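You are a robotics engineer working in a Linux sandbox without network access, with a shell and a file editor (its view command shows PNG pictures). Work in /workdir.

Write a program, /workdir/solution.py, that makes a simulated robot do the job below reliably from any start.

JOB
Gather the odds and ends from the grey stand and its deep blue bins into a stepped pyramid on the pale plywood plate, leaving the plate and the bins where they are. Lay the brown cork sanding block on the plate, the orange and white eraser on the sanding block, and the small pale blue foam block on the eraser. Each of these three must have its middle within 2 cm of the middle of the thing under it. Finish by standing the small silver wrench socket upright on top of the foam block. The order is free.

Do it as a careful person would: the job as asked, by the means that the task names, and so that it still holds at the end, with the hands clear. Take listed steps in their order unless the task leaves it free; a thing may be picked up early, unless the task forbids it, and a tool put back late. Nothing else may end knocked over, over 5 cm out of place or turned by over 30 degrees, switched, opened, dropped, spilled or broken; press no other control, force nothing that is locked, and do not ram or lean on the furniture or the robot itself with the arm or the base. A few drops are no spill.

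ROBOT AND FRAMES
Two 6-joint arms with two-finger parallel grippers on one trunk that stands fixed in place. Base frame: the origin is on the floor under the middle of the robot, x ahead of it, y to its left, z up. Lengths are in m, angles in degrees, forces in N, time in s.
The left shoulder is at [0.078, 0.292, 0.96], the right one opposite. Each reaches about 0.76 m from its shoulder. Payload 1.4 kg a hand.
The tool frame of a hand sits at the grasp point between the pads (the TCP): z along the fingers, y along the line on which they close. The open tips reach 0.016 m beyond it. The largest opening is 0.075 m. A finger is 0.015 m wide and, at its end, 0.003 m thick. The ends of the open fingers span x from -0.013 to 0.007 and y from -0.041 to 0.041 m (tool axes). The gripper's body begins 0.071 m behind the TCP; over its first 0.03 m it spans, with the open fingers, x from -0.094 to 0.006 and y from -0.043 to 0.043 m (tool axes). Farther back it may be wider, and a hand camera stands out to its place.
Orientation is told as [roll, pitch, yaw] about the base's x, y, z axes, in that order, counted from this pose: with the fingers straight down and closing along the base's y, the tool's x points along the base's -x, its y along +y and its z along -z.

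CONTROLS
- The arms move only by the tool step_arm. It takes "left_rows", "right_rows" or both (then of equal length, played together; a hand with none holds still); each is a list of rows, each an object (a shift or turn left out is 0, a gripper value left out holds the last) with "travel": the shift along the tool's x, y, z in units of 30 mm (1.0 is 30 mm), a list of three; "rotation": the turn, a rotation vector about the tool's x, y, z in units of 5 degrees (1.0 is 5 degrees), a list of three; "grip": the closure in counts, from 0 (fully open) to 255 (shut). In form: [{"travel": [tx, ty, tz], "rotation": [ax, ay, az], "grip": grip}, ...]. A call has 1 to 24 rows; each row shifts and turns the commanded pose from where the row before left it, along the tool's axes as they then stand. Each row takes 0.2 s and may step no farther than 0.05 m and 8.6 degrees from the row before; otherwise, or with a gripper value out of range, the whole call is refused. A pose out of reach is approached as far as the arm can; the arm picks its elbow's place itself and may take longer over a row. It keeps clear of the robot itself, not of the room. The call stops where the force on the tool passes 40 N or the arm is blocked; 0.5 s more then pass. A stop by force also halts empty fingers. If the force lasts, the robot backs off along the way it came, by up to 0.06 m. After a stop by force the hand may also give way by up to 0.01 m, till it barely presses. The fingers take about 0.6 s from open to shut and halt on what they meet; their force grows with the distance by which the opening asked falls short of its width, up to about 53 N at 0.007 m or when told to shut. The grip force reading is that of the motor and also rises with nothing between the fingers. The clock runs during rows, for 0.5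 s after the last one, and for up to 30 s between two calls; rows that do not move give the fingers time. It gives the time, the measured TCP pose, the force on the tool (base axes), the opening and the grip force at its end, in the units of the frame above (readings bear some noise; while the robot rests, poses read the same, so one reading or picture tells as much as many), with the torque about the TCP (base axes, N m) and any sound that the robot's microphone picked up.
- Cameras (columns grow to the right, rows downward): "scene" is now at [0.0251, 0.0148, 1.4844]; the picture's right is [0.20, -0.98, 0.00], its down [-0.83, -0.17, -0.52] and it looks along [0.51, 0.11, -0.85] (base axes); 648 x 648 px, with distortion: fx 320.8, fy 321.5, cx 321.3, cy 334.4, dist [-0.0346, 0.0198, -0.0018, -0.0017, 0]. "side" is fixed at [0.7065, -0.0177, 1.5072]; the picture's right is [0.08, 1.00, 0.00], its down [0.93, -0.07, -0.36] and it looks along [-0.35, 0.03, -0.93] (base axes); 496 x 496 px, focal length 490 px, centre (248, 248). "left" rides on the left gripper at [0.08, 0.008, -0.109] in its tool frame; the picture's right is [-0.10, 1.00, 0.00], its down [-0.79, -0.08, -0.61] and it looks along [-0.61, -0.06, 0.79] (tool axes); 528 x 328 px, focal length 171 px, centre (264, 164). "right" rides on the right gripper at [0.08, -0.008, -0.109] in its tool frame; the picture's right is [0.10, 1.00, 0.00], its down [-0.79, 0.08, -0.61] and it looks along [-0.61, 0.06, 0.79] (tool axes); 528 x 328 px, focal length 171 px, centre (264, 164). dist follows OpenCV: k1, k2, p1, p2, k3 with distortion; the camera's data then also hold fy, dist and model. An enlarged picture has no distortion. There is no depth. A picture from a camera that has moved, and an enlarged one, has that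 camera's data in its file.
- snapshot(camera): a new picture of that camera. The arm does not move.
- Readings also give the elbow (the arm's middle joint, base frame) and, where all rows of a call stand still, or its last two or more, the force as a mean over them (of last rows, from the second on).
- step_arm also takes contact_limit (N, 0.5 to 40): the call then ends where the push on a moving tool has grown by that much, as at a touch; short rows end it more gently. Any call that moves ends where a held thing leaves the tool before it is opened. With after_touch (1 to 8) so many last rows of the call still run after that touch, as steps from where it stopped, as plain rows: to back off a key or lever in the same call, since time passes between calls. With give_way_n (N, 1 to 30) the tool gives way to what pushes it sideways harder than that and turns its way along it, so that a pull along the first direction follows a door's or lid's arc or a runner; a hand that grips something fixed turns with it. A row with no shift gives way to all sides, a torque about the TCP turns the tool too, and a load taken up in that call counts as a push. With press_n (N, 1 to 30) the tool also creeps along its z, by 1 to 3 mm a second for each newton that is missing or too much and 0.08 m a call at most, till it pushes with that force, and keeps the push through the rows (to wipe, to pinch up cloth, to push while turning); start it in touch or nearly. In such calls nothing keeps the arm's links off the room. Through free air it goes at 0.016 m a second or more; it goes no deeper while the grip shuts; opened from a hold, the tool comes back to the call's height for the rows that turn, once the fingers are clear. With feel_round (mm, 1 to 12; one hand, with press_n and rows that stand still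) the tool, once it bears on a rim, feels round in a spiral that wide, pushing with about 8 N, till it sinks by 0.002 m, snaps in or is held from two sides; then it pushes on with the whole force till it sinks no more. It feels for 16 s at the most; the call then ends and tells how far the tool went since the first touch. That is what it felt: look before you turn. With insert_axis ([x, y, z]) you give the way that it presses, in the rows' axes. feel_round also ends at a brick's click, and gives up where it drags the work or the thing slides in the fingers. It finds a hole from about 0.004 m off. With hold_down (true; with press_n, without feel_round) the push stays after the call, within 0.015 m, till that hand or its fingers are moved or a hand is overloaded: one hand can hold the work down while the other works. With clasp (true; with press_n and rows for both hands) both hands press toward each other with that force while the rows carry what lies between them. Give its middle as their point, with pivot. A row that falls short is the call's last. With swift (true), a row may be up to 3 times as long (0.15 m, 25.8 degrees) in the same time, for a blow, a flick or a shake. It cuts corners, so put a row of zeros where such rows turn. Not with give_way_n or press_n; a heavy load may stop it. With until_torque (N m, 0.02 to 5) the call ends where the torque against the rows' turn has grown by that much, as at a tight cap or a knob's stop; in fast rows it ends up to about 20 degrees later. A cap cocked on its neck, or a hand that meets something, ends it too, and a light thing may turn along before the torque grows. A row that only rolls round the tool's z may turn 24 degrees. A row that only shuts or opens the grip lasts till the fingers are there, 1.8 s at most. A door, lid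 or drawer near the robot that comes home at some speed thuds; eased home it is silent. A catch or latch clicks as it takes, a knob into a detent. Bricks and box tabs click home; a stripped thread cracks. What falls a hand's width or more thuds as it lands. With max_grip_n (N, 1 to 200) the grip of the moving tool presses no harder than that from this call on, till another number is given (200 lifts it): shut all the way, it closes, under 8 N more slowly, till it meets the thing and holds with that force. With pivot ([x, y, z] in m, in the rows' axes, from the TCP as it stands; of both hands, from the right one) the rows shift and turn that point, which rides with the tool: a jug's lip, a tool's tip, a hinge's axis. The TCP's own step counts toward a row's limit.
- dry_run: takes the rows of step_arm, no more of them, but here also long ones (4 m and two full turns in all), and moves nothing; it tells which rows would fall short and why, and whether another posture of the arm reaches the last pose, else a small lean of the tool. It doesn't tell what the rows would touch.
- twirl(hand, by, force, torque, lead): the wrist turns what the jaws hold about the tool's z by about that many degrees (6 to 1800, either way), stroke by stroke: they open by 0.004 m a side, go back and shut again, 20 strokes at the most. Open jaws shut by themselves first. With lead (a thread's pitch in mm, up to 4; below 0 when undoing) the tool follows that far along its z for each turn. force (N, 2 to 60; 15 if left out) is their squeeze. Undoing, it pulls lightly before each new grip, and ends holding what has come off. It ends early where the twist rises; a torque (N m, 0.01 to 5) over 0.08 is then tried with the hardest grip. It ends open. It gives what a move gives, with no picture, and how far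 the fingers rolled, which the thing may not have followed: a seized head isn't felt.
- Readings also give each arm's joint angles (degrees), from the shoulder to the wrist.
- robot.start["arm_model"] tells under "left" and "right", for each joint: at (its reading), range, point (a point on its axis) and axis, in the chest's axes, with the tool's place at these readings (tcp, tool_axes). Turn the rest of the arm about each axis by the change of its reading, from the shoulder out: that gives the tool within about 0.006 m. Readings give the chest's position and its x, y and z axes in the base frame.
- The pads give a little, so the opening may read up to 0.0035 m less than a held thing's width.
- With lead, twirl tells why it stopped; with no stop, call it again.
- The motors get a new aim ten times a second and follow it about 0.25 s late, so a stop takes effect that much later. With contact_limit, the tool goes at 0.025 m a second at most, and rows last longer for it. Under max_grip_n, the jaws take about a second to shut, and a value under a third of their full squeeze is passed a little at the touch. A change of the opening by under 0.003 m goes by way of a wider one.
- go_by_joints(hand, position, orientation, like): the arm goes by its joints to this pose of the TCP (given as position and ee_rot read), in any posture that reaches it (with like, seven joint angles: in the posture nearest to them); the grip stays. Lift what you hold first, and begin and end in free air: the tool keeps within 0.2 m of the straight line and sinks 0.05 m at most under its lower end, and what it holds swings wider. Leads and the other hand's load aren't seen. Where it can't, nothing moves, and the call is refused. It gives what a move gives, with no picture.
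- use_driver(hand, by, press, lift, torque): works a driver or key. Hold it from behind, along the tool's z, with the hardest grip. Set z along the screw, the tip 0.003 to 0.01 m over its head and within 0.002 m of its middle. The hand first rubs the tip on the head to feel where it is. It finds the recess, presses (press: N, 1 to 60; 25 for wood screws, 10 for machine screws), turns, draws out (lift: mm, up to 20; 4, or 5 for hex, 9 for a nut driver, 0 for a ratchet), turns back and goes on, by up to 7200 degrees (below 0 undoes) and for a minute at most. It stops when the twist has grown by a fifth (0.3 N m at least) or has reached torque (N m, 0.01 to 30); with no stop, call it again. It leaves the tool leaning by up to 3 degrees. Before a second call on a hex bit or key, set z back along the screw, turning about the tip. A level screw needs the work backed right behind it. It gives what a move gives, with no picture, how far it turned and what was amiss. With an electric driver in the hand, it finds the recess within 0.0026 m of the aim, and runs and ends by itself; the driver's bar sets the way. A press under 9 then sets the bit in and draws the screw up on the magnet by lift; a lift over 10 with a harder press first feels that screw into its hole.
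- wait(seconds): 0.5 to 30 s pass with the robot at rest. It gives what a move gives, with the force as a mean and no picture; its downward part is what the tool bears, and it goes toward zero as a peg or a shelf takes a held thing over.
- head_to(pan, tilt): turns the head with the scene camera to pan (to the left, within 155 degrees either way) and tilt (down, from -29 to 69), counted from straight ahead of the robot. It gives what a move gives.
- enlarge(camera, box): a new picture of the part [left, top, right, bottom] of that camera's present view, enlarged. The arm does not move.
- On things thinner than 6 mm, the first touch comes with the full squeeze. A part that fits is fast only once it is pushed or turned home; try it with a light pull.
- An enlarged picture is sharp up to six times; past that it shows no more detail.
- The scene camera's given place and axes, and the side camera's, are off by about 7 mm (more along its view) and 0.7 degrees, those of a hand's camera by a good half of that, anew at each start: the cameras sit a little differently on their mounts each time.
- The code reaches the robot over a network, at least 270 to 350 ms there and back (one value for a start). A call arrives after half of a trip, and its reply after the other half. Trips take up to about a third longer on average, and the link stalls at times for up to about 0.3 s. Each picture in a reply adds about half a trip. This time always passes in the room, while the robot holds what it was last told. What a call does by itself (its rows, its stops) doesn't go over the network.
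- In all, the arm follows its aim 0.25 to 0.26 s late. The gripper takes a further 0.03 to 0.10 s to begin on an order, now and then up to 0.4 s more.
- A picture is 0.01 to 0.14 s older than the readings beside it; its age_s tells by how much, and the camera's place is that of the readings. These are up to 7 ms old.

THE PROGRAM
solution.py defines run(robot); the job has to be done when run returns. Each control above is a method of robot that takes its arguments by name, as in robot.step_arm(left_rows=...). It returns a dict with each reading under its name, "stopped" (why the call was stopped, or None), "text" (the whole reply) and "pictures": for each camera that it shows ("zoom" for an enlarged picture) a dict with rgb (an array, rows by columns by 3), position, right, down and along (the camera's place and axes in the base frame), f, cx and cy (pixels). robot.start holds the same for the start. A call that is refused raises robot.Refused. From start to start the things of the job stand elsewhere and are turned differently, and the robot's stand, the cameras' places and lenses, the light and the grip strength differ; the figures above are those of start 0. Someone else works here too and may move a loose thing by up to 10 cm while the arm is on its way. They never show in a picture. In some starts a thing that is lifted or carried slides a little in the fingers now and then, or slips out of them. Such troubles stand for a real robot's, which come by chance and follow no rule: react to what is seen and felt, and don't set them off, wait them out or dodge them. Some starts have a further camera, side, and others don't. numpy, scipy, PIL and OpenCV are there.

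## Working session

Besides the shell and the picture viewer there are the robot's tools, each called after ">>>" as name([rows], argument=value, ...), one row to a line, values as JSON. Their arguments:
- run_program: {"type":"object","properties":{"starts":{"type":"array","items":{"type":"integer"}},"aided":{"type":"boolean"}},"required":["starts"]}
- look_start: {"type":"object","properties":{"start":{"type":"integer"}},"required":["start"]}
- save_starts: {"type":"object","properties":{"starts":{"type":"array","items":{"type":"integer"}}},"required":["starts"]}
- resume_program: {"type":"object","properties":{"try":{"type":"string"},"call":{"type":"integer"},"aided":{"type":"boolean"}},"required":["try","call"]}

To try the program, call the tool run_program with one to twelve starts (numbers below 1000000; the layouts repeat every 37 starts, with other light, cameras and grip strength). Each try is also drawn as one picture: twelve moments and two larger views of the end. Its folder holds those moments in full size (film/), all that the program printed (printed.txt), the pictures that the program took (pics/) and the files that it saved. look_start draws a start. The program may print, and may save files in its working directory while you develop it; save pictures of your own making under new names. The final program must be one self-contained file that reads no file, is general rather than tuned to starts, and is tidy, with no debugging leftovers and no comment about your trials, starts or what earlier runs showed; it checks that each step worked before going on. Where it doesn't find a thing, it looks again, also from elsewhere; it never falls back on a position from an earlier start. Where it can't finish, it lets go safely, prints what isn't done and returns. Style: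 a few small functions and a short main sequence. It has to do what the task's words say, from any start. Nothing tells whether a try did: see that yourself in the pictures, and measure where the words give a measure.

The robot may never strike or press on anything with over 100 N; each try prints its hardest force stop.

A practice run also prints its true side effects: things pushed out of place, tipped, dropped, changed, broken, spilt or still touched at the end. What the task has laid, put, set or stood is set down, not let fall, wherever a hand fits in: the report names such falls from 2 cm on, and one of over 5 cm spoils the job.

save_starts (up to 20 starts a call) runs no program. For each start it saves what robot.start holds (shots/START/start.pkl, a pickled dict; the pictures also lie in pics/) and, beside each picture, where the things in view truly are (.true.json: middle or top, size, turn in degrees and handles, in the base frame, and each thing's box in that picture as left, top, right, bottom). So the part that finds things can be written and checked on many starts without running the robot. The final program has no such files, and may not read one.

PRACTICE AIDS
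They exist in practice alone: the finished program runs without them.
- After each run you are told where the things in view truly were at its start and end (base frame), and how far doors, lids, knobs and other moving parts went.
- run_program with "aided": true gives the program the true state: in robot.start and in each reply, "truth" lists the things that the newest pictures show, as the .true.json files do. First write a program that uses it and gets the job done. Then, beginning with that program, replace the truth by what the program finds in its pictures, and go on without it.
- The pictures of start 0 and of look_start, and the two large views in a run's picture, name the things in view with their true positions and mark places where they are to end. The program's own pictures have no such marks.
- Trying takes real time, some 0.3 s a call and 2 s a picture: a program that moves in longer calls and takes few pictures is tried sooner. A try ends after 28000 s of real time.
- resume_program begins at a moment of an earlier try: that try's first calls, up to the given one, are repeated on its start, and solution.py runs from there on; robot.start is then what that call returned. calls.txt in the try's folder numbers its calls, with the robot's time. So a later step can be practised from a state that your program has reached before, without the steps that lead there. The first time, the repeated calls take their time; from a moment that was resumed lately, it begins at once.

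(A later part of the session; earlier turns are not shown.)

```bash
cd /workdir && cat src/d_cell.py
```

```text
# ---------------------------------------------------------------- seeing the work

SIDES = np.array([np.eye(3), about(0, 180), about(0, 90), about(0, -90), about(1, 90), about(1, -90)])
RESTS = {"bin": [0], "plate": [0], "block": [0, 2], "eraser": [0, 2], "foam": [0, 2, 4], "socket": [0, 2]}
RESTING = spread(0.02, 0.0003, 0.2, 8.0)  # doubt about a thing just found lying flat
# How a held thing may have moved: slide, swing, doubts about shift, swing and skew, and how readily that is believed.
SEATS = [(0.0, 0.0, 0.0015, 0.04, 0.015, 0.13),  # not at all
         (0.0, 0.0, 0.0035, 0.03, 0.015, 0.03),  # shifted
         *[(0.006, swing, 0.0015, 0.04, 0.015, 0.0) for swing in (-0.16, 0.0, 0.16)],  # slid down and swung
         (0.003, 0.0, 0.006, 0.15, 0.12, -0.1)]  # askew


def rests_on(thing, support):
    return abs(thing.foot - support.top) < 0.004 and support.covers(thing.middle)


class Cell:
    """The robot and what it knows of the things on the stand."""

    def __init__(self, robot):
        self.robot, self.belief = robot, Belief()
        self.head = Head(robot, self.belief)
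        self.arms = [Arm(robot, hand, self.belief) for hand in ("left", "right")]
        self.things, self.bins, self.stand, self.lost_at = {}, [], None, []
        self.handled = set()  # kinds that may have fallen on another side

    def others(self, thing=None):
        return [other for other in [*self.things.values(), *self.bins] if other is not thing]

    def boxes(self, but=None, grow=0.0):
        return [box for other in [*self.others(), self.stand] if other not in (but, None) for box in other.boxes(grow)]

    def screens(self, thing):
        """The boxes that may hide a thing; what it lies on does not."""
        return [(pose, half) for pose, half in self.boxes(self.things.get(thing.kind, thing), 0.001)
                if pose[2, 3] + np.abs(pose[2, :3]) @ half > thing.foot + 0.006]

    def bounds(self):
        """Boxes for what hems the work in."""
        return placed(pose_of(), [BELOW, TRUNK]) + (placed(self.stand.pose, [RACK, WALL]) if self.stand else [])

    def enter(self, thing, covariance):
        self.belief.loosen(thing, covariance, keep=0.0)
        if thing.kind == "bin":
            self.bins.append(thing)
        else:
            self.things[thing.kind] = thing

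    def forget(self, thing):
        if thing.kind == "bin":
            self.bins.remove(thing)
        else:
            self.things.pop(thing.kind, None)

    def lose(self, thing):
        """Forgets a thing and notes where to look for it first."""
        self.forget(thing)
        spot = thing.middle
        for other in self.bins:
            if other.covers(thing.middle):
                self.belief.loosen(other, spread(0.006, 0.0003, 0.2, 2.0))
                spot = other.middle
        if all(length((spot - other)[:2]) > 0.06 for other in self.lost_at):
            self.lost_at.append(spot)

    def load_on(self, thing):
        return [other for other in self.things.values() if rests_on(other, thing)]

    def doubt_stack(self):
        """Allows for the things on the plate having been nudged, the uppermost most of all."""
        for thing in self.others(self.things.get("plate")):
            if thing.kind != "bin" and thing.foot > STAND_TOP + 0.008:
                self.belief.loosen(thing, spread(0.004, 0.0002, 0.1, 4.0) * (0.08 if self.load_on(thing) else 1))

    def ground(self, kind, points):
        """The height of what a thing of this kind would lie on at these points."""
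        height = np.full(points.shape[:-1], STAND_TOP)
        below = [] if kind == "bin" else self.bins + [self.things[k] for k in STACK[:STACK.index(kind)] if k in self.things]
        for other in below:
            top = STAND_TOP + BIN_FLOOR if other.kind == "bin" else other.top
            height = np.where(other.covers(points), np.maximum(height, top), height)
        return height


def is_good(found, least=1.0):
    return found.contrast > 0.3 * least and found.strength > 0.3 * least


def expectation(cell, source, thing):
    """How the thing's place in a camera's view depends on what is unknown, and the doubt about it."""
    offset = thing.middle - source.camera()[:3, 3]
    links = {part: -lever(offset) @ link for part, link in source.camera_errors().items()}
    links[thing] = np.eye(6)
    return links, cell.belief.doubt(links) + spread(0.0007, 0.0007, 0.3, 0.4)


def observe(cell, source, view, thing, least=1.0):
    """Looks for a thing where it is believed to be and learns from it. Tells if it was there."""
    view.pose = source.camera()
    links, prior = expectation(cell, source, thing)
    found = fit(view, thing, cell.screens(thing), prior)
    if not is_good(found, least) or found.twist @ np.linalg.solve(prior, found.twist) > 40:
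        return False
    cell.belief.update(links, prior, found)
    view.pose = source.camera()
    return True


def doubt_posture(cell, arm, view, thing):
    """Allows for a larger error of the arm where that fits the thing's edges clearly better."""
    links, prior = expectation(cell, arm, thing)
    extra = spread(0.005, 0.005, 2.0, 1.0)
    tight, loose = (fit(view, thing, cell.screens(thing), doubt).strength
                    for doubt in (prior, prior + links[arm.drift] @ extra @ links[arm.drift].T))
    if loose > max(0.55, tight + (0.035 if thing.kind == "block" else 0.06)):
        cell.belief.loosen(arm.drift, extra)


def share_in_view(cell, view, thing):
    """How much of the thing's own colour, and of its surroundings, the picture should show."""
    return min(in_view(view, points, cell.screens(thing)).mean() for points in thing.marks(view.eye, thing.pose, 0.001))


def likely_spots(cell, view, model, area):
    """Places in an area for the thing's middle at which the picture has its colour."""
    spacing = np.clip(0.2 * np.median(model.half), 0.002, 0.008)
    spots = grid(*(np.arange(low, high, spacing) for low, high in area.T), [0])
    spots = spots[cell.stand.covers(spots, 0.02)] if cell.stand else spots
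    spots[:, 2] = cell.ground(model.kind, spots) + model.extent(UP)
    if model.kind == "socket":
        return socket_spots(cell, view, model, spots)
    near = cv2.dilate(np.nan_to_num(view.likeness(model.colour)[..., 0]), np.ones((9, 9)))
    return spots[sample(near, view.pixels(spots)) > 0.5]


def socket_spots(cell, view, model, spots):
    """The free spots that stand out from a ring round them, but for those in a bin that is none of ours."""
    lift, radii, share = (model.half[2], (0.013, 0.02), 0.74) if model.colour == "hole" else (0.0, (0.034, 0.03), 0.6)

    def ring(colour, radius, count):
        offsets = radius * about(2, np.arange(count) * 360 / count)[:, :, 0] + lift * UP
        return sample(view.likeness(colour), view.pixels(spots[:, None] + offsets))[..., 0]

    for radius, count in zip(radii, (4, 12)):
        spots = spots[(ring(model.colour, 0, 1) - ring(model.colour, radius, count) > 0.25).mean(1) > share]
    if not len(spots):
        return spots
    foreign = np.nan_to_num(ring("bin", 0.02, 12)).mean(1) > 0.4
    for other in cell.bins:
        foreign &= ~other.covers(spots, 0.05)
    free = distance_to(cell.boxes(), np.float32(spots + 0.003 * UP)) > 0.006
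    return spots[free & ~foreign & ~hidden_by(cell.boxes(), view.eye, spots + lift * UP)]


def candidates(cell, view, kind, area, rest):
    """The poses within an area, resting on the side `rest`, that best match the picture's colours."""
    model = make_thing(kind, pose_of(axes=rest))
    spots = likely_spots(cell, view, model, area)
    if not len(spots):
        return []
    yaws = [0] if model.colour == "hole" else np.arange(0, 360 if kind == "eraser" else 180, 15)
    scores, centre = [], spots.mean(0)
    for yaw in yaws:
        marks = model.marks(view.eye, pose_of(centre, about(2, yaw) @ rest), 1.5 / view.scale(centre))
        marks = [points[::len(points) // 36 + 1] - centre for points in marks]
        scores.append(view.contrast(model.colour, *(view.pixels(spots[:, None] + points) for points in marks)))
    best, poses = np.max(scores, 0), []
    for _ in range(6):
        index = np.argmax(best)
        if best[index] > 0.25:
            poses.append(pose_of(spots[index], about(2, yaws[np.argmax(scores, 0)[index]]) @ rest))
        best[length(spots - spots[index]) < min(model.half[1] + 0.005, 0.04)] = 0
    turns = {"bin": (0, 180), "glint": range(0, 180, 30)}.get(model.colour, [0])
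    return [pose_of(pose[:3, 3], about(2, yaw) @ pose[:3, :3]) for pose in poses for yaw in turns]


def search(cell, view, kind, area):
    """What in an area may be a thing of this kind, the best first."""
    finds, rests = [], RESTS[kind] if kind in cell.handled else [0]
    for pose in [pose for rest in SIDES[rests] for pose in candidates(cell, view, kind, area, rest)]:
        thing = make_thing(kind, pose)
        for _ in range(2):
            found = fit(view, thing, cell.screens(thing), spread(0.006, 0.003, 0.5, 8.0))
            thing.correct(found.twist * (1, 1, 0, 0, 0, 1))
        thing.pose[2, 3] += cell.ground(kind, thing.middle) - thing.foot
        taken = kind == "bin" and any(other.covers(thing.middle, 0.06) for other in cell.bins)
        if is_good(found) and not taken:
            finds.append((min(found.contrast, 1.0) + 2 * found.strength + 0.06 * abs(pose[2, 2]), thing))
    return [thing for _, thing in sorted(finds, key=lambda find: -find[0])]


def locate(cell, source, view, kind, area):
    """Finds a thing in a picture and takes it into the belief. Tells if it was found."""
    view.pose = source.camera()
    finds = search(cell, view, kind, area)
    for _ in range(3):
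        if finds:
            best, spot = finds[:1], finds[0].middle
            finds = [other for other in finds if length(other.middle - spot) > 0.02]
            if max(SIZES[kind]) < 0.08:
                view = source.close_up(corners(around(spot, 0.06)))
                best = search(cell, view, kind, around(spot, 0.025))[:1]
            for thing in best:
                cell.enter(thing, RESTING)
                if observe(cell, source, view, thing, 1.45 if thing.colour == "hole" else 1.3):
                    return True
                cell.forget(thing)
    return False


def locate_stand(cell, view):
    """The bins stand in a row along the stand, which tells where to look for its corner."""
    cell.stand = Stand(cell.bins)
    cell.belief.loosen(cell.stand, spread(0.035, 0.0003, 0.1, 2.0))
    observe(cell, cell.head, view, cell.stand, 0.7)


def corners(area):
    return grid(*area.T, [STAND_TOP])


def around(point, reach):
    return point[:2] + np.array([[-reach], [reach]])


def refit_held(arm, view):
    """Finds how the held thing now sits between the fingers."""
    down, fits = -arm.pose()[2, :3] * (1, 0, 1), []
    for slide, swing, play, sway, skew, bonus in SEATS:
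        thing = make_thing(arm.held.kind, nudged(arm.held.pose, np.r_[slide * down, 0, swing, 0]))
        found = fit(view, thing, [], np.diag(np.array([play, 0.0005, play, skew, sway, skew]) ** 2))
        if is_good(found, 1.3):
            fits.append((found.strength + 0.3 * min(found.contrast, 1) + bonus, nudged(thing.pose, found.twist)))
    if fits:
        arm.held.pose = max(fits, key=lambda item: item[0])[1]


def is_amiss(cell, source, view, thing):
    """Whether a thing that was not made out is truly gone from its place, or only half hidden."""
    share = share_in_view(cell, view, thing)
    if share > 0.6:
        cell.belief.loosen(thing, spread(0.008, 0.001, 1.0, 8.0))
        return not observe(cell, source, view, thing, 1.2)
    return share > 0.3 and colour_fit(view, thing, cell.screens(thing), spread(0.002, 0.002, 0.5, 2.0))[1] < 0.25


def look(cell, arm, wanted=None):
    """Takes a hand camera picture and learns from all it shows. The wanted thing must not be amiss."""
    picture = cell.robot.snapshot(camera=arm.hand)["pictures"][arm.hand]
    view = arm.view(picture, cell.things["plate"].middle if "plate" in cell.things else WORK_AREA.mean(0))
    if arm.held:
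        refit_held(arm, view)
    arm.hide_load(view)
    if wanted and wanted.kind in ("block", "eraser", "foam") and share_in_view(cell, view, wanted) > 0.4:
        doubt_posture(cell, arm, view, wanted)
    unseen = []
    for thing in sorted(cell.others(), key=lambda other: (other is not wanted, other.kind == "bin", length(other.middle - view.eye))):
        if view.scale(thing.middle) > 400 and share_in_view(cell, view, thing) > 0.25:
            if not observe(cell, arm, view, thing, 1.0 if thing is wanted else 1.3) and thing.kind != "bin":
                unseen.append(thing)
    if wanted in unseen and is_amiss(cell, arm, view, wanted):
        for thing in sorted(unseen, key=lambda other: -other.top):
            if thing is wanted or (not cell.load_on(thing) and is_amiss(cell, arm, view, thing)):
                cell.lose(thing)
        raise Trouble(f"the {wanted.kind} is not where it was")
    return view
```

```bash
cd /workdir && cat src/e_plan.py
```

```text
# ---------------------------------------------------------------- planning

Grip = namedtuple("Grip", "pose contact forward width cost")
Plan = namedtuple("Plan", "cost arm opening grasp release")  # the tool in the thing's frame; the thing at its goal
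NO_PLAN = Plan(np.inf, None, None, None, None)
GRIP_FORCE = {"block": 50, "eraser": 25, "foam": 20, "socket": 30}


def points_along(*path):
    return np.vstack([np.linspace(a, b, int(length(np.subtract(b, a)) / 0.005) + 2) for a, b in zip(path, path[1:])])


@functools.lru_cache(maxsize=32)
def finger_points(opening):
    """Points on the long inner edges of the fingers, which sweep in as they close."""
    return np.vstack([points_along(*edge[1:]) for finger in Fingers(opening, pose_of()).corners for edge in finger[::2]])


@functools.lru_cache(maxsize=32)
def hand_points(arm, opening):
    """Points on the edges of fingers, body, motor and camera in the tool frame."""
    parts = [arm.mount[:3, 3] + (0.007, 0, -0.017) + 0.012 * grid(*[(-1, 0, 1)] * 3) @ arm.mount[:3, :3].T,
             points_along((-0.014, 0, -0.121), (0.08, 0, -0.121)), points_along((-0.09, 0, -0.09), (-0.09, 0, -0.125))]
    for (inner, back, tip, front), side in zip(Fingers(opening, pose_of()).corners, (1, -1)):
        parts += [points_along(*back), points_along(*front), points_along(back[4], front[4]),
                  points_along(inner[0], tip[0]), inner[1:2], tip[1:2],
                  points_along(back[5] * (1, 0, 1), back[5]), points_along(front[5] * (1, 0, 1), front[5]),
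                  points_along((-0.094, side * 0.043, -0.095), (0.006, side * 0.043, -0.095)),
                  points_along((-0.044, side * 0.031, -0.095), (-0.044, side * 0.031, -0.2))]
    return np.vstack(parts)


def obstacles(cell, but=None):
    return cell.boxes(but) + cell.bounds()


def yaw_of(axes):
    """The heading of the x axis or, if that stands steeply, of the y axis."""
    return np.degrees(np.arctan2(*axes[1::-1, 0 if abs(axes[2, 0]) < 0.7 else 1]))


def crowding(poses, points, boxes):
    """Cost of coming near boxes: the fingertips need 3 mm, the rest of the hand 14 mm."""
    wanted = np.float32(np.interp(-points[:, 2], (-0.012, 0.045), (0.003, 0.014)))
    room = (distance_to(boxes, np.float32(apply(poses, points))) / wanted).reshape(len(poses), -1).min(1)
    return np.where(room > 0.1, 10 * (1 - np.minimum(room, 1)) ** 2, np.inf)


def strain(arm, poses):
    """Cost of working near the arm's limits, at these poses and on the way down to them."""
    cost, steep = np.full(poses.shape[:-2], np.inf), poses[..., 2, 2] < -0.45
    margin = np.minimum(arm.margin(poses[steep]), arm.margin(raised(poses[steep], 0.13)) + 3)
    swing = length(poses[steep][:, :3, 1] - arm.pose()[:3, 1])
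    cost[steep] = np.where(margin > 0, 2 * ramp(margin, 16, 0) ** 2 + 0.15 * swing + arm.dread(poses[steep]), np.inf)
    return cost


def blind_way(cell, arm, thing, poses):
    """How much of the way down to these poses a bin's wall hides the thing from the hand's camera."""
    walls = [box for other in cell.bins if other.covers(thing.middle, 0.1) for box in other.boxes()]
    eyes = (poses @ arm.mount)[..., None, :3, 3] + np.outer(np.arange(0.01, 0.16, 0.02), UP)
    return 0.02 * hidden_by(walls, thing.middle, eyes.reshape(-1, 3)).reshape(eyes.shape[:-1]).sum(-1)


def grip_places(thing, reach):
    """How far from its middle a thing of this half length may be gripped, and the costs."""
    play = reach - 0.011
    shifts = np.linspace(-play, play, 2 * int(play / 0.0095) + 1) if play > 0.0095 else [0.0]
    end = {0.006 - reach: 1.2} if thing.kind in ("eraser", "foam") else {}
    return {**{shift: (shift / 0.035) ** 2 for shift in shifts}, **end}


def grips_on(thing):
    """Ways to hold a thing squarely as it lies."""
    upright = thing.kind == "socket" and abs(thing.pose[2, 2]) > 0.7
    for heading in about(2, np.arange(0, 360, 15) if upright else yaw_of(thing.pose) + np.arange(0, 360, 90)):
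        forward, width = heading[:, 0], 2 * thing.extent(heading[:, 1])
        places = grip_places(thing, thing.extent(forward)) if width < WIDEST - 0.008 else {}
        for pitch, (shift, cost) in itertools.product(range(-44, 57, 4), places.items()):
            axes, slope = heading @ about(1, -pitch) @ FINGERS_DOWN, np.radians(pitch)
            sunk = (grip_depth(thing) - 0.008 * abs(np.sin(slope))) / 2
            contact = np.r_[(thing.middle + shift * forward)[:2], thing.top - sunk]
            pad = np.array([-0.003, 0, 0.016]) - np.array([0.1, 0, 1]) * sunk / np.cos(slope)
            yield Grip(pose_of(contact - axes @ pad, axes), contact, forward, width, cost + (pitch / (25 if upright else 45)) ** 2)


def grip_depth(thing):
    return 0.65 * (thing.top - thing.foot) + 0.001


def leaning_grasps(thing, grip, opening):
    """The grip rolled, turned or made shallower, as beside a wall; the closing fingers square the thing."""
    roll, yaw, lift = grid(np.arange(-18, 19, 3), (-24, -16, -8, -4, 0, 4, 8, 16, 24), (0, 0.005)).T
    slant, depth = np.abs(np.sin(np.radians(roll))) / 2, grip_depth(thing)
    lift += np.maximum(0, opening * slant - (thing.top - thing.foot - depth - 0.001))
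    bite = depth - lift - grip.width * slant
    leans = about(2, yaw) @ turn(np.radians(roll)[:, None] * grip.forward)
    poses = pose_of(grip.contact + lift[:, None] * UP, leans) @ pose_of(-grip.contact) @ grip.pose
    costs = (roll / 10) ** 2 + (yaw / 13) ** 2 + 100 * lift + 4 * ramp(bite, 0.007, 0.003) ** 2
    return poses[bite > 0.003], costs[bite > 0.003]


def openings_for(width):
    """How far the fingers may open round a thing, and the cost of leaving it little room."""
    return {min(WIDEST, width + 2 * play): cost for play, cost in ((0.0045, 1.0), (0.007, 0.4), (0.015, 0.0))}


class Goal:
    """Where a thing is to be set down: in the middle of another thing, or at a spot on the stand."""

    def __init__(self, support=None, base=None, spot=None):
        self.support, self.base, self.spot = support, base, spot

    @property
    def middle(self):
        """The middle of the support, drawn inward where that overhangs the base on which it lies."""
        if not self.base:
            return self.support.middle if self.support else self.spot
        offset = (self.support.middle - self.base.middle) @ self.base.pose[:3, :3]
        safe = np.maximum(self.base.half - 0.011, 0)
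        return self.support.middle - self.base.pose[:3, :3] @ (offset - np.clip(offset, -safe, safe)) / 2

    @property
    def level(self):
        return self.support.top if self.support else STAND_TOP

    def pose(self, kind, axes):
        """The thing's pose there for axes relative to the support."""
        axes = about(2, yaw_of(self.support.pose) if self.support else 0) @ axes
        foot = np.r_[self.middle[:2], self.level]
        return pose_of(foot + np.multiply.outer(np.abs(axes[..., 2, :]) @ SIZES[kind] / 2, UP), axes)

    def turns(self, kind):
        """The ways in which the thing may lie there, and their costs: flat and in line is best."""
        sides, yaws = SIDES[:2 if self.support else RESTS[kind][-1] + 2], np.arange(0, 360, 15)
        askew = np.abs(np.sin(np.radians(yaws))) * (0.0 if kind == "socket" or not self.support else 0.8)
        costs = askew[:, None] + np.array([0.0, 2.0, 6.0, 6.0, 6.0, 6.0])[:len(sides)]
        return (about(2, yaws)[:, None] @ sides).reshape(-1, 3, 3), costs.ravel()


def cheapest(poses, costs, *shapes):
    """Cost and index of the best pose, counting the worst crowding of the shapes, each (points, boxes)."""
    best, order = (np.inf, 0), np.argsort(costs)
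    for batch in np.split(order, (8, 32, 96)):
        batch = batch[costs[batch] < best[0]]
        if len(batch):
            best = min(best, *zip(costs[batch] + np.max([crowding(poses[batch], *shape) for shape in shapes], 0), batch))
    return best


def releasing(kind, goal, axes, holds):
    """Tool poses that set a thing down with the tool at `holds` in its frame, and its fall if the tips stick out."""
    poses = goal.pose(kind, axes) @ holds
    tips = apply(poses, grid(FINGER[0, 1:3], (-0.02, 0.02), FINGER[:1, 0]))
    falls = np.maximum(goal.level + 0.002 - tips[..., 2].min(-1), 0)
    return raised(poses, falls[..., None]), falls


def release_options(arm, kind, goal, holds):
    """Tool poses for all the ways in which the thing may lie at the goal, and their costs."""
    axes, costs = goal.turns(kind)
    poses, falls = releasing(kind, goal, axes, holds[..., None, :, :])
    return poses, costs + strain(arm, poses) + np.where(falls < 0.015, 600 * falls, np.inf)


class Planner:
    """Finds how one of these arms can take a thing, as it now lies, to a goal in one grip."""

    def __init__(self, cell, thing, arms):
        self.thing, self.arms, self.grips = thing, arms, list(grips_on(thing))
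        self.to_thing = np.linalg.inv(thing.pose)
        self.holds = self.to_thing @ np.array([grip.pose for grip in self.grips])
        self.everything, self.others = obstacles(cell), obstacles(cell, thing)
        self.cell, self.grasps = cell, {}

    def grasp(self, arm, k, opening):
        """Cost and pose of the best way to get the fingers round the thing for a grip."""
        if (arm, k, opening) not in self.grasps:
            poses, costs = leaning_grasps(self.thing, self.grips[k], opening)
            costs += strain(arm, poses) + (blind_way(self.cell, arm, self.thing, poses) / 0.11) ** 2
            cost, index = cheapest(poses, costs, (hand_points(arm, opening), self.everything),
                                   (finger_points(self.grips[k].width), self.others))
            self.grasps[arm, k, opening] = cost, self.to_thing @ poses[index]
        return self.grasps[arm, k, opening]

    def easiest(self, limit):
        """The least cost of gripping the thing at all, if that is under the limit."""
        for arm, (k, grip) in itertools.product(self.arms, sorted(enumerate(self.grips), key=lambda item: item[1].cost)):
            for opening, tight in openings_for(grip.width).items():
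                if grip.cost + tight < limit:
                    limit = min(limit, grip.cost + tight + self.grasp(arm, k, opening)[0])
        return limit

    def plan(self, goal):
        best, options = NO_PLAN, []
        for arm in self.arms:
            releases, costs = release_options(arm, self.thing.kind, goal, self.holds)
            options += [(grip.cost + tight + costs[k], arm, k, opening, releases[k])
                        for k, grip in enumerate(self.grips) for opening, tight in openings_for(grip.width).items()]
        for costs, arm, k, opening, releases in sorted(options, key=lambda option: option[0].min()):
            if costs.min() >= best.cost:
                break
            cost, grasp = self.grasp(arm, k, opening)
            if cost + costs.min() < best.cost:
                cost, index = cheapest(releases, cost + costs, (hand_points(arm, opening), self.others),
                                       (finger_points(self.grips[k].width), self.others))
                if cost < best.cost:
                    best = Plan(cost, arm, opening, grasp, goal.pose(self.thing.kind, goal.turns(self.thing.kind)[0][index]))
        return best


def free_spots(cell, thing, near):
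    """Goals on clear parts of the stand, those near a point first."""
    spots = apply(cell.stand.pose, grid(*(np.arange(-reach, reach, 0.01) for reach in cell.stand.half[:2] - 0.07), [0]))
    spots[:, 2] = STAND_TOP
    spots = spots[distance_to(cell.boxes(thing, 0.02), np.float32(spots)) > thing.half.max()]
    spots = spots[cell.ground("plate", spots) == STAND_TOP]
    for _ in range(8):
        if len(spots):
            spot = spots[np.argmin(length(spots - near))]
            spots = spots[length(spots - spot) > 0.06]
            yield Goal(spot=spot)


def plan_route(cell, planner, goal):
    """The first leg of the best way to the goal: straight there or, to grip anew, by way of the stand."""
    thing, plan = planner.thing, planner.plan(goal) if goal else NO_PLAN
    cost, route = plan.cost, (plan, goal)
    for stop in free_spots(cell, thing, cell.things["plate"].middle) if cost > 4.5 else ():
        first = planner.plan(stop)
        if first.cost + 1.5 < cost:
            with supposing(thing, first.release):
                total = first.cost + 1.5 + (Planner(cell, thing, cell.arms).plan(goal).cost if goal else 0.0)
            if total < cost:
                cost, route = total, (first, stop)
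    return route


@contextlib.contextmanager
def supposing(thing, pose):
    lying, thing.pose = thing.pose, pose
    yield
    thing.pose = lying


def room_round(cell, thing, pose):
    """How far the thing at this pose is from the others, and from the walls of the bin that it is in."""
    points = np.float32(apply(pose, grid((-1, 1), (-1, 1), (-1, 1)) * thing.half))
    rooms = [distance_to(cell.boxes(thing), points)]
    for other in cell.bins:
        outside = distance_to([(other.pose, other.half + UP)], points)
        rooms.append(-outside - BIN_WALL if other.covers(thing.middle) else outside)
    return np.min(rooms)


def pushes_on(cell, thing):
    """Straight pushes with a fingertip that does not slide: its start, its end, and where the thing ends."""
    inertia = (np.sum(thing.half ** 2) - thing.extent(UP) ** 2) / 3.5
    least = min(0.003, room_round(cell, thing, thing.pose) - 0.002)
    for yaw, along, slant in grid(yaw_of(thing.pose) + np.arange(0, 360, 90), np.linspace(-0.8, 0.8, 5), (-35, -18, 0, 18, 35)):
        (inward, sideways, _), step = about(2, yaw).T, 0.005 * about(2, yaw + slant)[:, 0]
        point = thing.middle - inward * thing.extent(inward) + along * sideways * thing.extent(sideways)
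        pose, start = thing.pose, point - 0.012 * inward
        for count in range(1, 15):
            offset = point - pose[:3, 3]
            spin = np.degrees(np.cross(offset, step)[2] / (inertia + offset @ offset))
            pose, point, slant = pose_of(point + step, about(2, spin)) @ pose_of(-point) @ pose, point + step, slant - spin
            if abs(slant) > 45 or room_round(cell, thing, pose) < max(least, 0.001):
                break
            if count >= 5 and count % 3 == 2:
                yield start, point - 1.2 * step, pose


def awkwardness(cell, thing, pose):
    """A rough cost for gripping the thing at this pose: how near it is to others, how askew in a bin."""
    askew = sum(np.sin(2 * np.radians(yaw_of(pose) - yaw_of(other.pose))) ** 2 for other in cell.bins if other.covers(pose[:3, 3]))
    return 6 * ramp(room_round(cell, thing, pose), 0.04, 0.0) ** 2 + 2 * askew


def pushing_poses(cell, thing, arm, start, end):
    """Cost and tool poses, from start to end, of the best way to lead the shut fingertips along a push."""
    yaw, pitch, roll = grid(np.arange(0, 360, 15), np.arange(-36, 49, 12), np.arange(-30, 31, 6)).T
    axes = about(2, yaw + yaw_of(cell.bins[0].pose)) @ about(0, roll) @ about(1, -pitch) @ FINGERS_DOWN
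    height = thing.foot + 0.003 + np.abs(axes[:, 2, :2]) @ (0.0075, 0.004)
    tips = np.linspace(start, end, 3) * (1, 1, 0) + height[:, None, None] * UP
    poses = pose_of(tips - (axes @ (-0.0025, 0, 0.016))[:, None], axes[:, None])
    costs, points = (pitch / 45) ** 2 + (roll / 30) ** 2 + strain(arm, poses).max(1), hand_points(arm, 0.0)
    usable = np.isfinite(costs)
    if usable.any():
        costs[usable] += crowding(poses[usable, 0], points, thing.boxes())
    cost, index = cheapest(poses, costs, (points, obstacles(cell, thing)))
    return cost, poses[index]


def plan_push(cell, thing, limit):
    """An arm and its poses in the thing's frame for a push after which a grip costs less than the limit."""
    pushes = sorted(((awkwardness(cell, thing, push[2]) + 10 * length(push[1] - push[0]), *push)
                     for push in pushes_on(cell, thing)), key=lambda push: push[0])
    best, tried = None, []
    for rough, start, end, pose in pushes[:200]:
        if len(tried) > 8 or rough > limit:
            break
        if any(length(twist_between(pose, other) * (1, 1, 0, 0, 0, 0.03)) < 0.018 for other in tried):
            continue
        cost, poses, arm = min(((*pushing_poses(cell, thing, arm, start, end), arm) for arm in cell.arms), key=lambda way: way[0])
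        if cost / 2 < limit:
            tried.append(pose)
            with supposing(thing, pose):
                total = cost / 2 + Planner(cell, thing, cell.arms).easiest(limit - cost / 2)
            if total < limit - 0.01:
                best, limit = (arm, np.linalg.inv(thing.pose) @ poses), total
    return best
```

```bash
cd /workdir && cat src/f_work.py; cat tail.py
```

```text
# ---------------------------------------------------------------- moving things

def swept_points(arm):
    """Points of the hand and of what it holds, in the tool frame."""
    load = apply(arm.held.pose, grid(*[np.linspace(-1, 1, 5)] * 3) * arm.held.half) if arm.held else np.zeros((0, 3))
    return np.vstack([hand_points(arm, arm.opening), load])


def is_clear(cell, arm, poses, gap=0.025):
    points = np.float32(apply(poses, swept_points(arm)))
    return (points[..., 2].min() > STAND_TOP + gap and distance_to(cell.boxes(), points).min() > gap
            and distance_to(cell.bounds(), points).min() > 0)


def best_slant(cell, arm, pose):
    """The drift that leaves the hand most room from bins and furniture on its way up from a pose."""
    slants = grid(*[np.linspace(-0.15, 0.15, 7)] * 2, [0])
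    poses = raised(pose, np.arange(0.04, 0.17, 0.015)[:, None], slants[:, None])
    walls = [box for other in [*cell.bins, cell.stand] if other for box in other.boxes()] + cell.bounds()[1:]
    room = distance_to(walls, np.float32(apply(poses, swept_points(arm))))
    costs = (ramp(room.min(2), 0.025, -0.005) ** 2 + ramp(arm.margin(poses), 5, 0)).sum(1)
    return slants[np.argmin(costs + 0.5 * length(slants))]


def way_up(cell, arm, pose, least, gap=0.025):
    """Poses from this one up to where the hand is well clear of everything."""
    lifts = np.arange(0, 0.25, 0.005)
    poses = raised(pose, lifts[:, None], best_slant(cell, arm, pose))
    last = next((k for k, lift in enumerate(lifts) if lift >= least and is_clear(cell, arm, poses[k], gap)), len(lifts))
    return poses[:last + 1]


def hovering(cell, arm, pose, least=0.06, gap=0.025):
    return way_up(cell, arm, pose, least, gap)[-1]


def is_near(arm, pose):
    """Whether the hand is about over or under a pose, and turned like it."""
    way = twist_between(arm.pose(), pose)
    return length(way[:2]) < 0.008 and length(way[3:]) < 0.1


def back_off(cell, arm, least=0.0):
    path = way_up(cell, arm, arm.pose(), least)
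    if len(path) > 2:
        arm.follow(arm.angles_for(path[1:]), 0.015)


def travel(cell, arm, goal):
    """By the joints to a pose in free air, no higher on the way than need be."""
    start = arm.pose()
    for level in np.arange(min(start[2, 3], goal[2, 3]), 1.1, 0.02):
        up, over = (raised(pose, max(0.0, level - pose[2, 3])) for pose in (start, goal))
        sweep = np.linspace(arm.angles_for(up), arm.angles_for(over), 30)
        if is_clear(cell, arm, arm.pose_at(sweep[1:]), 0.02):
            return arm.follow(np.vstack([arm.angles_for(straight(start, up)), sweep, arm.angles_for(straight(over, goal))]))
    raise Trouble(f"the {arm.hand} arm has no clear way")


def park(cell, arm):
    """Out of the head camera's view and the other arm's way."""
    goal = pose_of((0.34, 0.3 * arm.side, 1.08), about(1, -40) @ FINGERS_DOWN)
    if length((arm.pose() - goal)[:3, 3]) > 0.04:
        back_off(cell, arm)
        travel(cell, arm, goal)


def descend(cell, arm, target, stops):
    """Down toward target() in stages, each (height above it, the thing that must be in view there)."""
    slant = best_slant(cell, arm, target())
    for height, wanted in stops:
        if arm.pose()[2, 3] > target()[2, 3] + height + 0.012:
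            arm.move(raised(target(), height, slant))
            look(cell, arm, wanted)
        arm.settle(raised(target(), min(height, arm.pose()[2, 3] - target()[2, 3]), slant), 0.001 + 0.03 * height)


def make_way(cell, arm):
    park(cell, cell.arms[arm is cell.arms[0]])
    back_off(cell, arm)


def push(cell, thing, arm, poses):
    """Leads the shut fingertips through these poses, given in the thing's frame, to move it into the open."""
    make_way(cell, arm)
    arm.grip(0.0, 10)
    travel(cell, arm, hovering(cell, arm, thing.pose @ poses[0], gap=0.039))
    look(cell, arm, thing)
    descend(cell, arm, lambda: thing.pose @ poses[0], [(0.07, thing), (0.025, thing)])
    start, _, end = thing.pose @ poses
    cell.lose(thing)
    cell.handled.add(thing.kind)
    for pose in (start, end, straight(end, start, 8)[1]):
        arm.move(pose, 0.006, free=False)
    back_off(cell, arm)


def hover_to_grip(cell, thing, plan, goal):
    """Brings the hand over the thing, looks, and plans again with what it saw."""
    arm = plan.arm
    make_way(cell, arm)
    for gap, last in ((0.039, False), (0.025, False), (0.025, True)):
        if abs(arm.opening - plan.opening) > 0.003:
            arm.grip(plan.opening)
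        least = np.clip(blind_way(cell, arm, thing, thing.pose @ plan.grasp) + 0.02, 0.06, 0.15)
        travel(cell, arm, hovering(cell, arm, thing.pose @ plan.grasp, least, gap))
        look(cell, arm, thing)
        limit, plan = plan.cost + 3, plan if last else Planner(cell, thing, [arm]).plan(goal)
        if plan.cost > limit:
            raise Trouble(f"the {thing.kind} is harder to get at than it seemed")
        if is_near(arm, hovering(cell, arm, thing.pose @ plan.grasp, least)) and abs(arm.opening - plan.opening) < 0.003:
            break
    return plan


def close_on(arm, thing):
    """Shuts the fingers, which centre and square the thing. If they stay wider than it is, it sits askew."""
    arm.grip(0.0, GRIP_FORCE[thing.kind])
    pose, up = np.linalg.inv(arm.pose()) @ thing.pose, arm.pose()[2, :3]
    face = np.sign(pose[1, :3]) * (np.abs(pose[1, :3]) == np.abs(pose[1, :3]).max())
    if thing.kind == "socket" and not face[2]:
        face = unit(pose[1, :3] * (1, 1, 0))
    excess = arm.opening - 2 * thing.extent(thing.pose[:3, :3] @ face)
    if abs(excess) > 0.006:
        raise Trouble(f"the fingers did not close on the {thing.kind}")
    squaring = np.cross(pose[:3, :3] @ face, (0, 1, 0))
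    axes = turn(squaring if excess < 0.0005 else up * (squaring @ up)) @ pose[:3, :3]
    arm.held = make_thing(thing.kind, pose_of(pose[:3, 3] * (1, 0, 1), axes))


def check_hold(arm):
    if arm.has_lost_load():
        kind, arm.held = arm.held.kind, None
        raise Trouble(f"the {kind} has slipped out of the fingers")


def pick(cell, thing, plan):
    arm = plan.arm

    def target():
        return thing.pose @ plan.grasp

    descend(cell, arm, target, [(0.06, thing), (grip_depth(thing) + 0.011, thing)])
    cell.handled.add(thing.kind)
    arm.move(target(), 0.01, free=False)
    look(cell, arm, thing)
    arm.settle(target(), 0.0025, free=False)
    if length((arm.pose() - target())[:3, 3]) > 0.007:
        arm.snags.append(target())
        raise Trouble(f"the fingers did not get round the {thing.kind}")
    cell.forget(thing)
    close_on(arm, thing)
    back_off(cell, arm, 0.03)
    return arm


def hover_to_release(cell, arm, goal):
    """Carries the held thing over the goal and looks. Gives how it is to lie and how far to open."""
    kind, width = arm.held.kind, arm.opening
    for attempt in range(3):
        poses, costs = release_options(arm, kind, goal, np.linalg.inv(arm.held.pose))
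        boxes = obstacles(cell)
        cost, index, opening = min(
            (*cheapest(poses, costs + tight, (hand_points(arm, opening), boxes), (finger_points(width), boxes)), opening)
            for opening, tight in openings_for(width).items())
        if not np.isfinite(cost):
            return None
        over = hovering(cell, arm, poses[index], 0.045)
        if attempt and is_near(arm, over):
            break
        travel(cell, arm, over)
        check_hold(arm)
        look(cell, arm, goal.support)
    return goal.turns(kind)[0][index], opening


def touch_down(arm, pose):
    """Lowers the load until it bears on its support; anew if the arm's friction has made it swerve."""
    for again in (True, True, False):
        arm.move(raised(pose, -0.002), 0.005, free=False)
        if not again or length((arm.pose() - pose)[:2, 3]) < 0.004 + 0.3 * (arm.held.half.max() - 0.0175):
            break
        arm.move(raised(arm.pose(), 0.008))
        arm.settle(raised(pose, 0.007), 0.0015)


def set_down(cell, arm, goal):
    """Sets the held thing down at the goal or, where this grip does not allow it, on the stand."""
    cell.doubt_stack()
    for goal in itertools.chain([goal] if goal else [], free_spots(cell, arm.held, arm.pose()[:3, 3])):
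        choice = hover_to_release(cell, arm, goal)
        if choice:
            break
    else:
        raise Trouble(f"there is no room to set the {arm.held.kind} down")
    thing, (axes, opening) = arm.held, choice

    def target():
        return releasing(thing.kind, goal, axes, np.linalg.inv(thing.pose))[0]

    descend(cell, arm, target, [(0.045, goal.support), (0.01, None)])
    check_hold(arm)
    touch_down(arm, target())
    lying = goal.pose(thing.kind, axes)
    lying[:2, 3] = (arm.pose() @ thing.pose)[:2, 3]
    arm.grip(opening)
    arm.held, thing.pose = None, lying
    cell.enter(thing, spread(0.001, 0.0004, 0.4, 2.0) if goal.support else spread(0.004, 0.0004, 0.4, 4.0))
    cell.doubt_stack()
    back_off(cell, arm, 0.05)
    look(cell, arm, thing)


# ---------------------------------------------------------------- the job

def missing(cell):
    known = list(cell.things) + [arm.held.kind for arm in cell.arms if arm.held]
    return ["bin"] * (2 - len(cell.bins)) + [kind for kind in STACK if kind not in known]


def viewpoint(cell, arm, spot):
    """Cost and tool pose of this hand's best view down on a spot, ahead of its fingers."""
    yaw, pitch = grid(np.arange(0, 360, 15), (-15, 0, 15, 30)).T
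    axes, spot = about(2, yaw) @ about(1, -pitch) @ FINGERS_DOWN, np.r_[spot[:2], STAND_TOP + 0.01]
    eyes = spot - 0.31 * axes @ arm.mount[:3, :3] @ about(0, 22)[:, 2]
    poses, ring = pose_of(eyes - axes @ arm.mount[:3, 3], axes), spot + 0.06 * about(2, np.arange(0, 360, 30))[:, :, 0]
    hidden = np.array([hidden_by(cell.boxes(), eye, ring).mean() for eye in eyes])
    costs = ((pitch + 15) / 30) ** 2 + 10 * hidden + np.where(arm.margin(poses) > 5, 3 * bool(arm.held), np.inf)
    costs += 0.3 * length(twist_between(arm.pose(), poses) * (4, 4, 4, 1, 1, 1)) + arm.dread(poses)
    cost, index = cheapest(poses, costs, (swept_points(arm), obstacles(cell)))
    return cost, poses[index]


def inspect(cell, spot):
    """Searches round a spot with a hand camera."""
    cost, pose, arm = min(((*viewpoint(cell, arm, spot), arm) for arm in cell.arms), key=lambda way: way[0])
    if cost < np.inf:
        make_way(cell, arm)
        travel(cell, arm, hovering(cell, arm, pose, 0.0))
        view = look(cell, arm)
        for kind in missing(cell):
            locate(cell, arm, view, kind, around(spot, 0.15))


def survey(cell):
    """Finds whatever is not known: where it was last, else with the head camera, else in the bins and all over."""
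    while cell.lost_at and missing(cell):
        inspect(cell, cell.lost_at.pop(0))
    cell.lost_at.clear()
    if missing(cell) or not cell.stand:
        for arm in cell.arms:
            park(cell, arm)
        view = cell.head.close_up(corners(WORK_AREA))
        for kind in missing(cell):
            locate(cell, cell.head, view, kind, WORK_AREA)
        if not cell.stand and "bin" not in missing(cell):
            locate_stand(cell, view)
    for spot in [other.middle for other in cell.bins] + list(grid((0.4, 0.62), (0.1, -0.1, -0.3))):
        if missing(cell):
            inspect(cell, spot)
    cell.handled.update(missing(cell))
    return bool(cell.stand) and not missing(cell)


def is_stacked(cell, kind):
    """Whether it lies flat, safely and centred on the thing that belongs under it."""
    thing, support = cell.things.get(kind), cell.things.get(STACK[STACK.index(kind) - 1])
    return bool(thing and support and rests_on(thing, support) and support.covers(thing.middle, -0.004)
                and length((thing.middle - support.middle)[:2]) < 0.017 and abs(thing.pose[2, 2]) > 0.95)


def not_done(cell):
    return [kind for kind in STACK[1:] if not is_stacked(cell, kind)]


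def next_move(cell):
    """The kind to move next and its goal; None for a thing that only has to get out of the way."""
    kind = not_done(cell)[0]
    goal = Goal(*[cell.things[lower] for lower in STACK[:STACK.index(kind)]][:-3:-1])
    for arm in cell.arms:
        if arm.held:
            return arm.held.kind, goal if arm.held.kind == kind else None
    pile = [goal.support, cell.things[kind]]
    for upper in STACK[STACK.index(kind) + 1:]:
        pile += [cell.things[upper]] * any(rests_on(cell.things[upper], lower) for lower in pile)
    return (kind, goal) if len(pile) == 2 else (pile[-1].kind, None)


def move_next(cell):
    kind, goal = next_move(cell)
    arm = next((arm for arm in cell.arms if arm.held), None)
    if arm is None:
        thing = cell.things[kind]
        planner = Planner(cell, thing, cell.arms)
        (plan, goal), cost = plan_route(cell, planner, goal), planner.easiest(15)
        way = plan_push(cell, thing, cost - 1.5) if cost > 6.5 else None
        if way:
            return push(cell, thing, *way)
        if plan is NO_PLAN:
            cell.lose(thing)
            raise Trouble(f"no hand can take the {kind} where it belongs")
        plan = hover_to_grip(cell, thing, plan, goal)
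        try:
            arm = pick(cell, thing, plan)
        except Trouble:
            cell.lose(thing)
            raise
    set_down(cell, arm, goal)


def final_check(cell):
    """With both hands clear, the head camera must see the whole stack."""
    for arm in cell.arms:
        park(cell, arm)
    view = cell.head.close_up(corners(around(cell.things["plate"].middle, 0.1)))
    unseen = [thing for thing in map(cell.things.get, STACK) if not observe(cell, cell.head, view, thing, 0.8)]
    for thing in unseen[::-1]:
        if not cell.load_on(thing) and is_amiss(cell, cell.head, view, thing):
            cell.lose(thing)
    return not not_done(cell)


def recover(cell):
    """After trouble: open empty hands a little and lift both clear."""
    for arm in cell.arms:
        try:
            if arm.held:
                check_hold(arm)
        except Trouble as trouble:
            print(trouble)
        try:
            if arm.shut and not arm.held:
                arm.grip(min(arm.opening + 0.02, WIDEST))
            back_off(cell, arm)
        except Trouble as trouble:
            print(trouble)


def let_go(cell):
    """Sets down whatever is still held and takes both hands away."""
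    for arm in cell.arms * 3:
        try:
            if arm.held:
                set_down(cell, arm, None)
            park(cell, arm)
        except (Trouble, cell.robot.Refused) as trouble:
            print(trouble)
            recover(cell)


def run(robot):
    cell = Cell(robot)
    for _ in range(20):
        try:
            if not any(survey(cell) for _ in range(3)):
                print("Not found:", ", ".join(missing(cell)))
                break
            if not_done(cell):
                move_next(cell)
            elif final_check(cell):
                print("The stack stands.")
                return
        except (Trouble, robot.Refused, ValueError) as trouble:
            print(trouble)
            recover(cell)
    let_go(cell)
    print("Not stacked:", ", ".join(not_done(cell)))


# ---- debug tail
import pickle as _pk, sys as _sys, types as _ty, io as _io, time as _time, traceback as _tb
_G = globals()
_m = _ty.ModuleType('solmod'); _sys.modules['solmod'] = _m
for _k, _v in list(_G.items()):
    if isinstance(_v, type) and _v.__module__ == Thing.__module__ or _k in ('Thing', 'Fit', 'Plan'):
        setattr(_m, _k, _v)
for _v in list(vars(_m).values()):
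    if isinstance(_v, type): _v.__module__ = 'solmod'
_NM = {'plywood hatch blank':'plate','sanding block':'block','eraser':'eraser','foam offcut':'foam','wrench socket':'socket','tubing bin':'bin0','spares bin':'bin1'}
class _S: calls=[]; t=0; truth={}; cell=None; log=None; n=0; states={}; fits=[]; view=None
np.set_printoptions(precision=1, suppress=True, linewidth=220)
def _log(*a): print(f'[{_S.n:3d} {_S.t:5.1f}]', *a, file=_S.log, flush=True)
class _P(_pk.Pickler):
    def persistent_id(s, o):
        if isinstance(o, _Robot): return 'robot'
        if isinstance(o, np.ndarray) and o.shape == (648, 648, 3): return 'rgb'
def _state():
    b = _io.BytesIO(); _P(b).dump(_S.cell); return b.getvalue()
class _Robot:
    def __init__(s, r): s._r = r; s.start = r.start; s.Refused = r.Refused; s._keep('start', {}, r.start)
    def _keep(s, name, k, r):
        _S.t = r.get('t', _S.t)
        for t in r.get('truth') or []:
            if t['name'] in _NM:
                o = _S.truth.get(_NM[t['name']])
                if o and length(np.subtract(o['centre'], t['centre'])) > 0.002 and _NM[t['name']] not in [a.held.kind for a in _S.cell.arms if a.held]:
                    _log('   TRUTH moved', _NM[t['name']], np.subtract(t['centre'], o['centre']) * 1000, 'tilt', t.get('tilt'))
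                _S.truth[_NM[t['name']]] = t
        c = {a: b for a, b in r.items() if a != 'pictures'}
        c['pictures'] = {n: {**p, 'rgb': cv2.imencode('.png', np.ascontiguousarray(p['rgb']))[1]} for n, p in (r.get('pictures') or {}).items()}
        _S.calls.append((name, k, c, _state() if _S.cell and c['pictures'] else None))
        if r.get('stopped'): _log('   STOPPED', r['stopped'])
        if 'thud' in r.get('text', ''): _log('   THUD')
    def __getattr__(s, name):
        def f(**k):
            r = getattr(s._r, name)(**k); _S.n += 1; s._keep(name, k, r); return r
        return f
def _wrap(owner, name):
    def deco(w):
        old = owner[name] if isinstance(owner, dict) else getattr(owner, name)
        new = lambda *a, **k: w(old, *a, **k)
        owner.__setitem__(name, new) if isinstance(owner, dict) else setattr(owner, name, new)
    return deco
@_wrap(Cell, '__init__')
def _(old, c, r): old(c, r); _S.cell = c
@_wrap(_G, 'fit')
def _(old, view, thing, boxes, prior):
    f = old(view, thing, boxes, prior); _S.view = view
    P = thing.outline(view.eye, nudged(thing.pose, f.twist))[0]
    P = P[~hidden_by(boxes, view.eye, P.mean(1)) & (((P - view.eye) @ view.pose[:3, 2]).min(1) > .02)]
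    _S.fits.append((_S.n, thing.kind, f.contrast, f.strength, f.twist @ np.linalg.solve(prior, f.twist), f.twist, view.pixels(P), is_good(f, 1.3)))
    return f
def _fs(k): return ' '.join(f'{x[1][:3]}:{x[2]:.2f}/{x[3]:.2f}/{x[4]:.0f}' for x in _S.fits[k:][:13])
@_wrap(_G, 'look')
def _(old, cell, arm, wanted=None):
    k = len(_S.fits); p = arm.pose(); w = wanted.middle.copy() if wanted else 0; h = arm.held.pose.copy() if arm.held else None
    try: return old(cell, arm, wanted)
    finally:
        rel = ((wanted.middle - w if wanted else 0) - (arm.pose() - p)[:3, 3]) * 1000
        e = twist_between(h, arm.held.pose) if arm.held else None
        _log('  look', arm.hand[0], f'z{p[2,3]:.3f}', 'jump', rel, '' if e is None else f'held {e[[0,2]]*1000} {np.degrees(e[4]):.1f}', _fs(k))
@_wrap(_G, 'observe')
def _(old, cell, source, view, thing, least=1.0):
    k = len(_S.fits); r = old(cell, source, view, thing, least)
    if source is cell.head:
        t = _S.truth.get(thing.kind)
        _log('  head', r, _fs(k), thing.middle * 1000, (thing.middle - t['centre']) * 1000 if t else '')
    return r
@_wrap(Arm, 'follow')
def _(old, arm, path, pace=0.03, free=True):
    d = length((arm.pose_at(path[-1]) - arm.pose())[:3, 3])
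    try: old(arm, path, pace, free)
    finally: _log('    move', arm.hand[0], f'{d*1000:.0f}', 'miss', (arm.pose() - arm.pose_at(path[-1]))[:3, 3] * 1000)
@_wrap(Arm, 'grip')
def _(old, arm, opening, force=200):
    try: old(arm, opening, force)
    finally:
        t = _S.truth.get(arm.held.kind) if arm.held else None
        _log('    grip', f'{opening:.4f} -> {arm.opening:.4f}', ((arm.pose() @ arm.held.pose)[:3, 3] - t['centre']) * 1000 if t else '')
def _desc(P):
    yaw = np.degrees(np.arctan2(-P[0,1], P[1,1])); R = about(2, -yaw) @ P[:3,:3]
    return f'y{yaw:.0f} p{np.degrees(np.arctan2(R[0,2],-R[2,2])):.0f} r{np.degrees(np.arcsin(P[2,1])):.0f}'
@_wrap(_G, 'hover_to_grip')
def _(old, cell, thing, plan, goal):
    _log('PICK', thing.kind, plan.arm.hand, f'{plan.cost:.1f}', _desc(thing.pose @ plan.grasp), 'to', goal.support.kind if goal.support else goal.spot * 1000)
    p = old(cell, thing, plan, goal); _log(' plan', f'{p.cost:.1f} w{p.opening*1000:.0f}', _desc(thing.pose @ p.grasp), p.grasp[:3, 3] * 1000); return p
@_wrap(_G, 'set_down')
def _(old, cell, arm, goal):
    k = arm.held.kind; _log('PLACE', k); old(cell, arm, goal)
    if goal and goal.support:
        t, u = _S.truth.get(k), _S.truth.get(goal.support.kind)
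        _log('PLACED', k, 'believed', (cell.things[k].middle - goal.support.middle) * 1000, 'true', np.subtract(t['centre'], u['centre']) * 1000 if t and u else '')
@_wrap(_G, 'push')
def _(old, cell, thing, arm, poses):
    W = thing.pose @ poses; _log('PUSH', thing.kind, arm.hand, _desc(W[0]), (W[0, :3, 3] - thing.middle) * 1000, (W[2] - W[0])[:3, 3] * 1000); old(cell, thing, arm, poses)
@_wrap(_G, 'inspect')
def _(old, cell, spot): _log('INSPECT', spot * 1000, missing(cell)); old(cell, spot)
@_wrap(_G, 'locate')
def _(old, cell, source, view, kind, area):
    r = old(cell, source, view, kind, area)
    if source is not cell.head:
        t, u = _S.truth.get(kind), cell.things.get(kind)
        _log('  locate', kind, r, _fs(len(_S.fits) - 1), *((u.middle * 1000, f'yaw{yaw_of(u.pose):.0f}') if u else ()), *(((u.middle - t['centre']) * 1000, t.get('yaw')) if t and u else ()))
    return r
@_wrap(_G, 'recover')
def _(old, cell):
    _log('TROUBLE', _sys.exc_info()[1])
    if not isinstance(_sys.exc_info()[1], Trouble): _log('CRASH', _tb.format_exc())
    old(cell)
@_wrap(Belief, 'loosen')
def _(old, b, part, covariance, keep=1.0):
    if _sys._getframe(2).f_code.co_name == 'doubt_posture': _log('   LOOSENED')
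    old(b, part, covariance, keep)
_run = run
def run(robot):
    _S.log = open('trace.txt', 'w'); _S.calls = []; _S.fits = []; _S.n = 0; _S.cell = None; _S.truth = {}
    try: _run(_Robot(robot))
    except Exception: _log('CRASH', _tb.format_exc()); raise
    finally: _pk.dump((_S.calls, _S.fits), open('log.pkl', 'wb')); _log('END')
```

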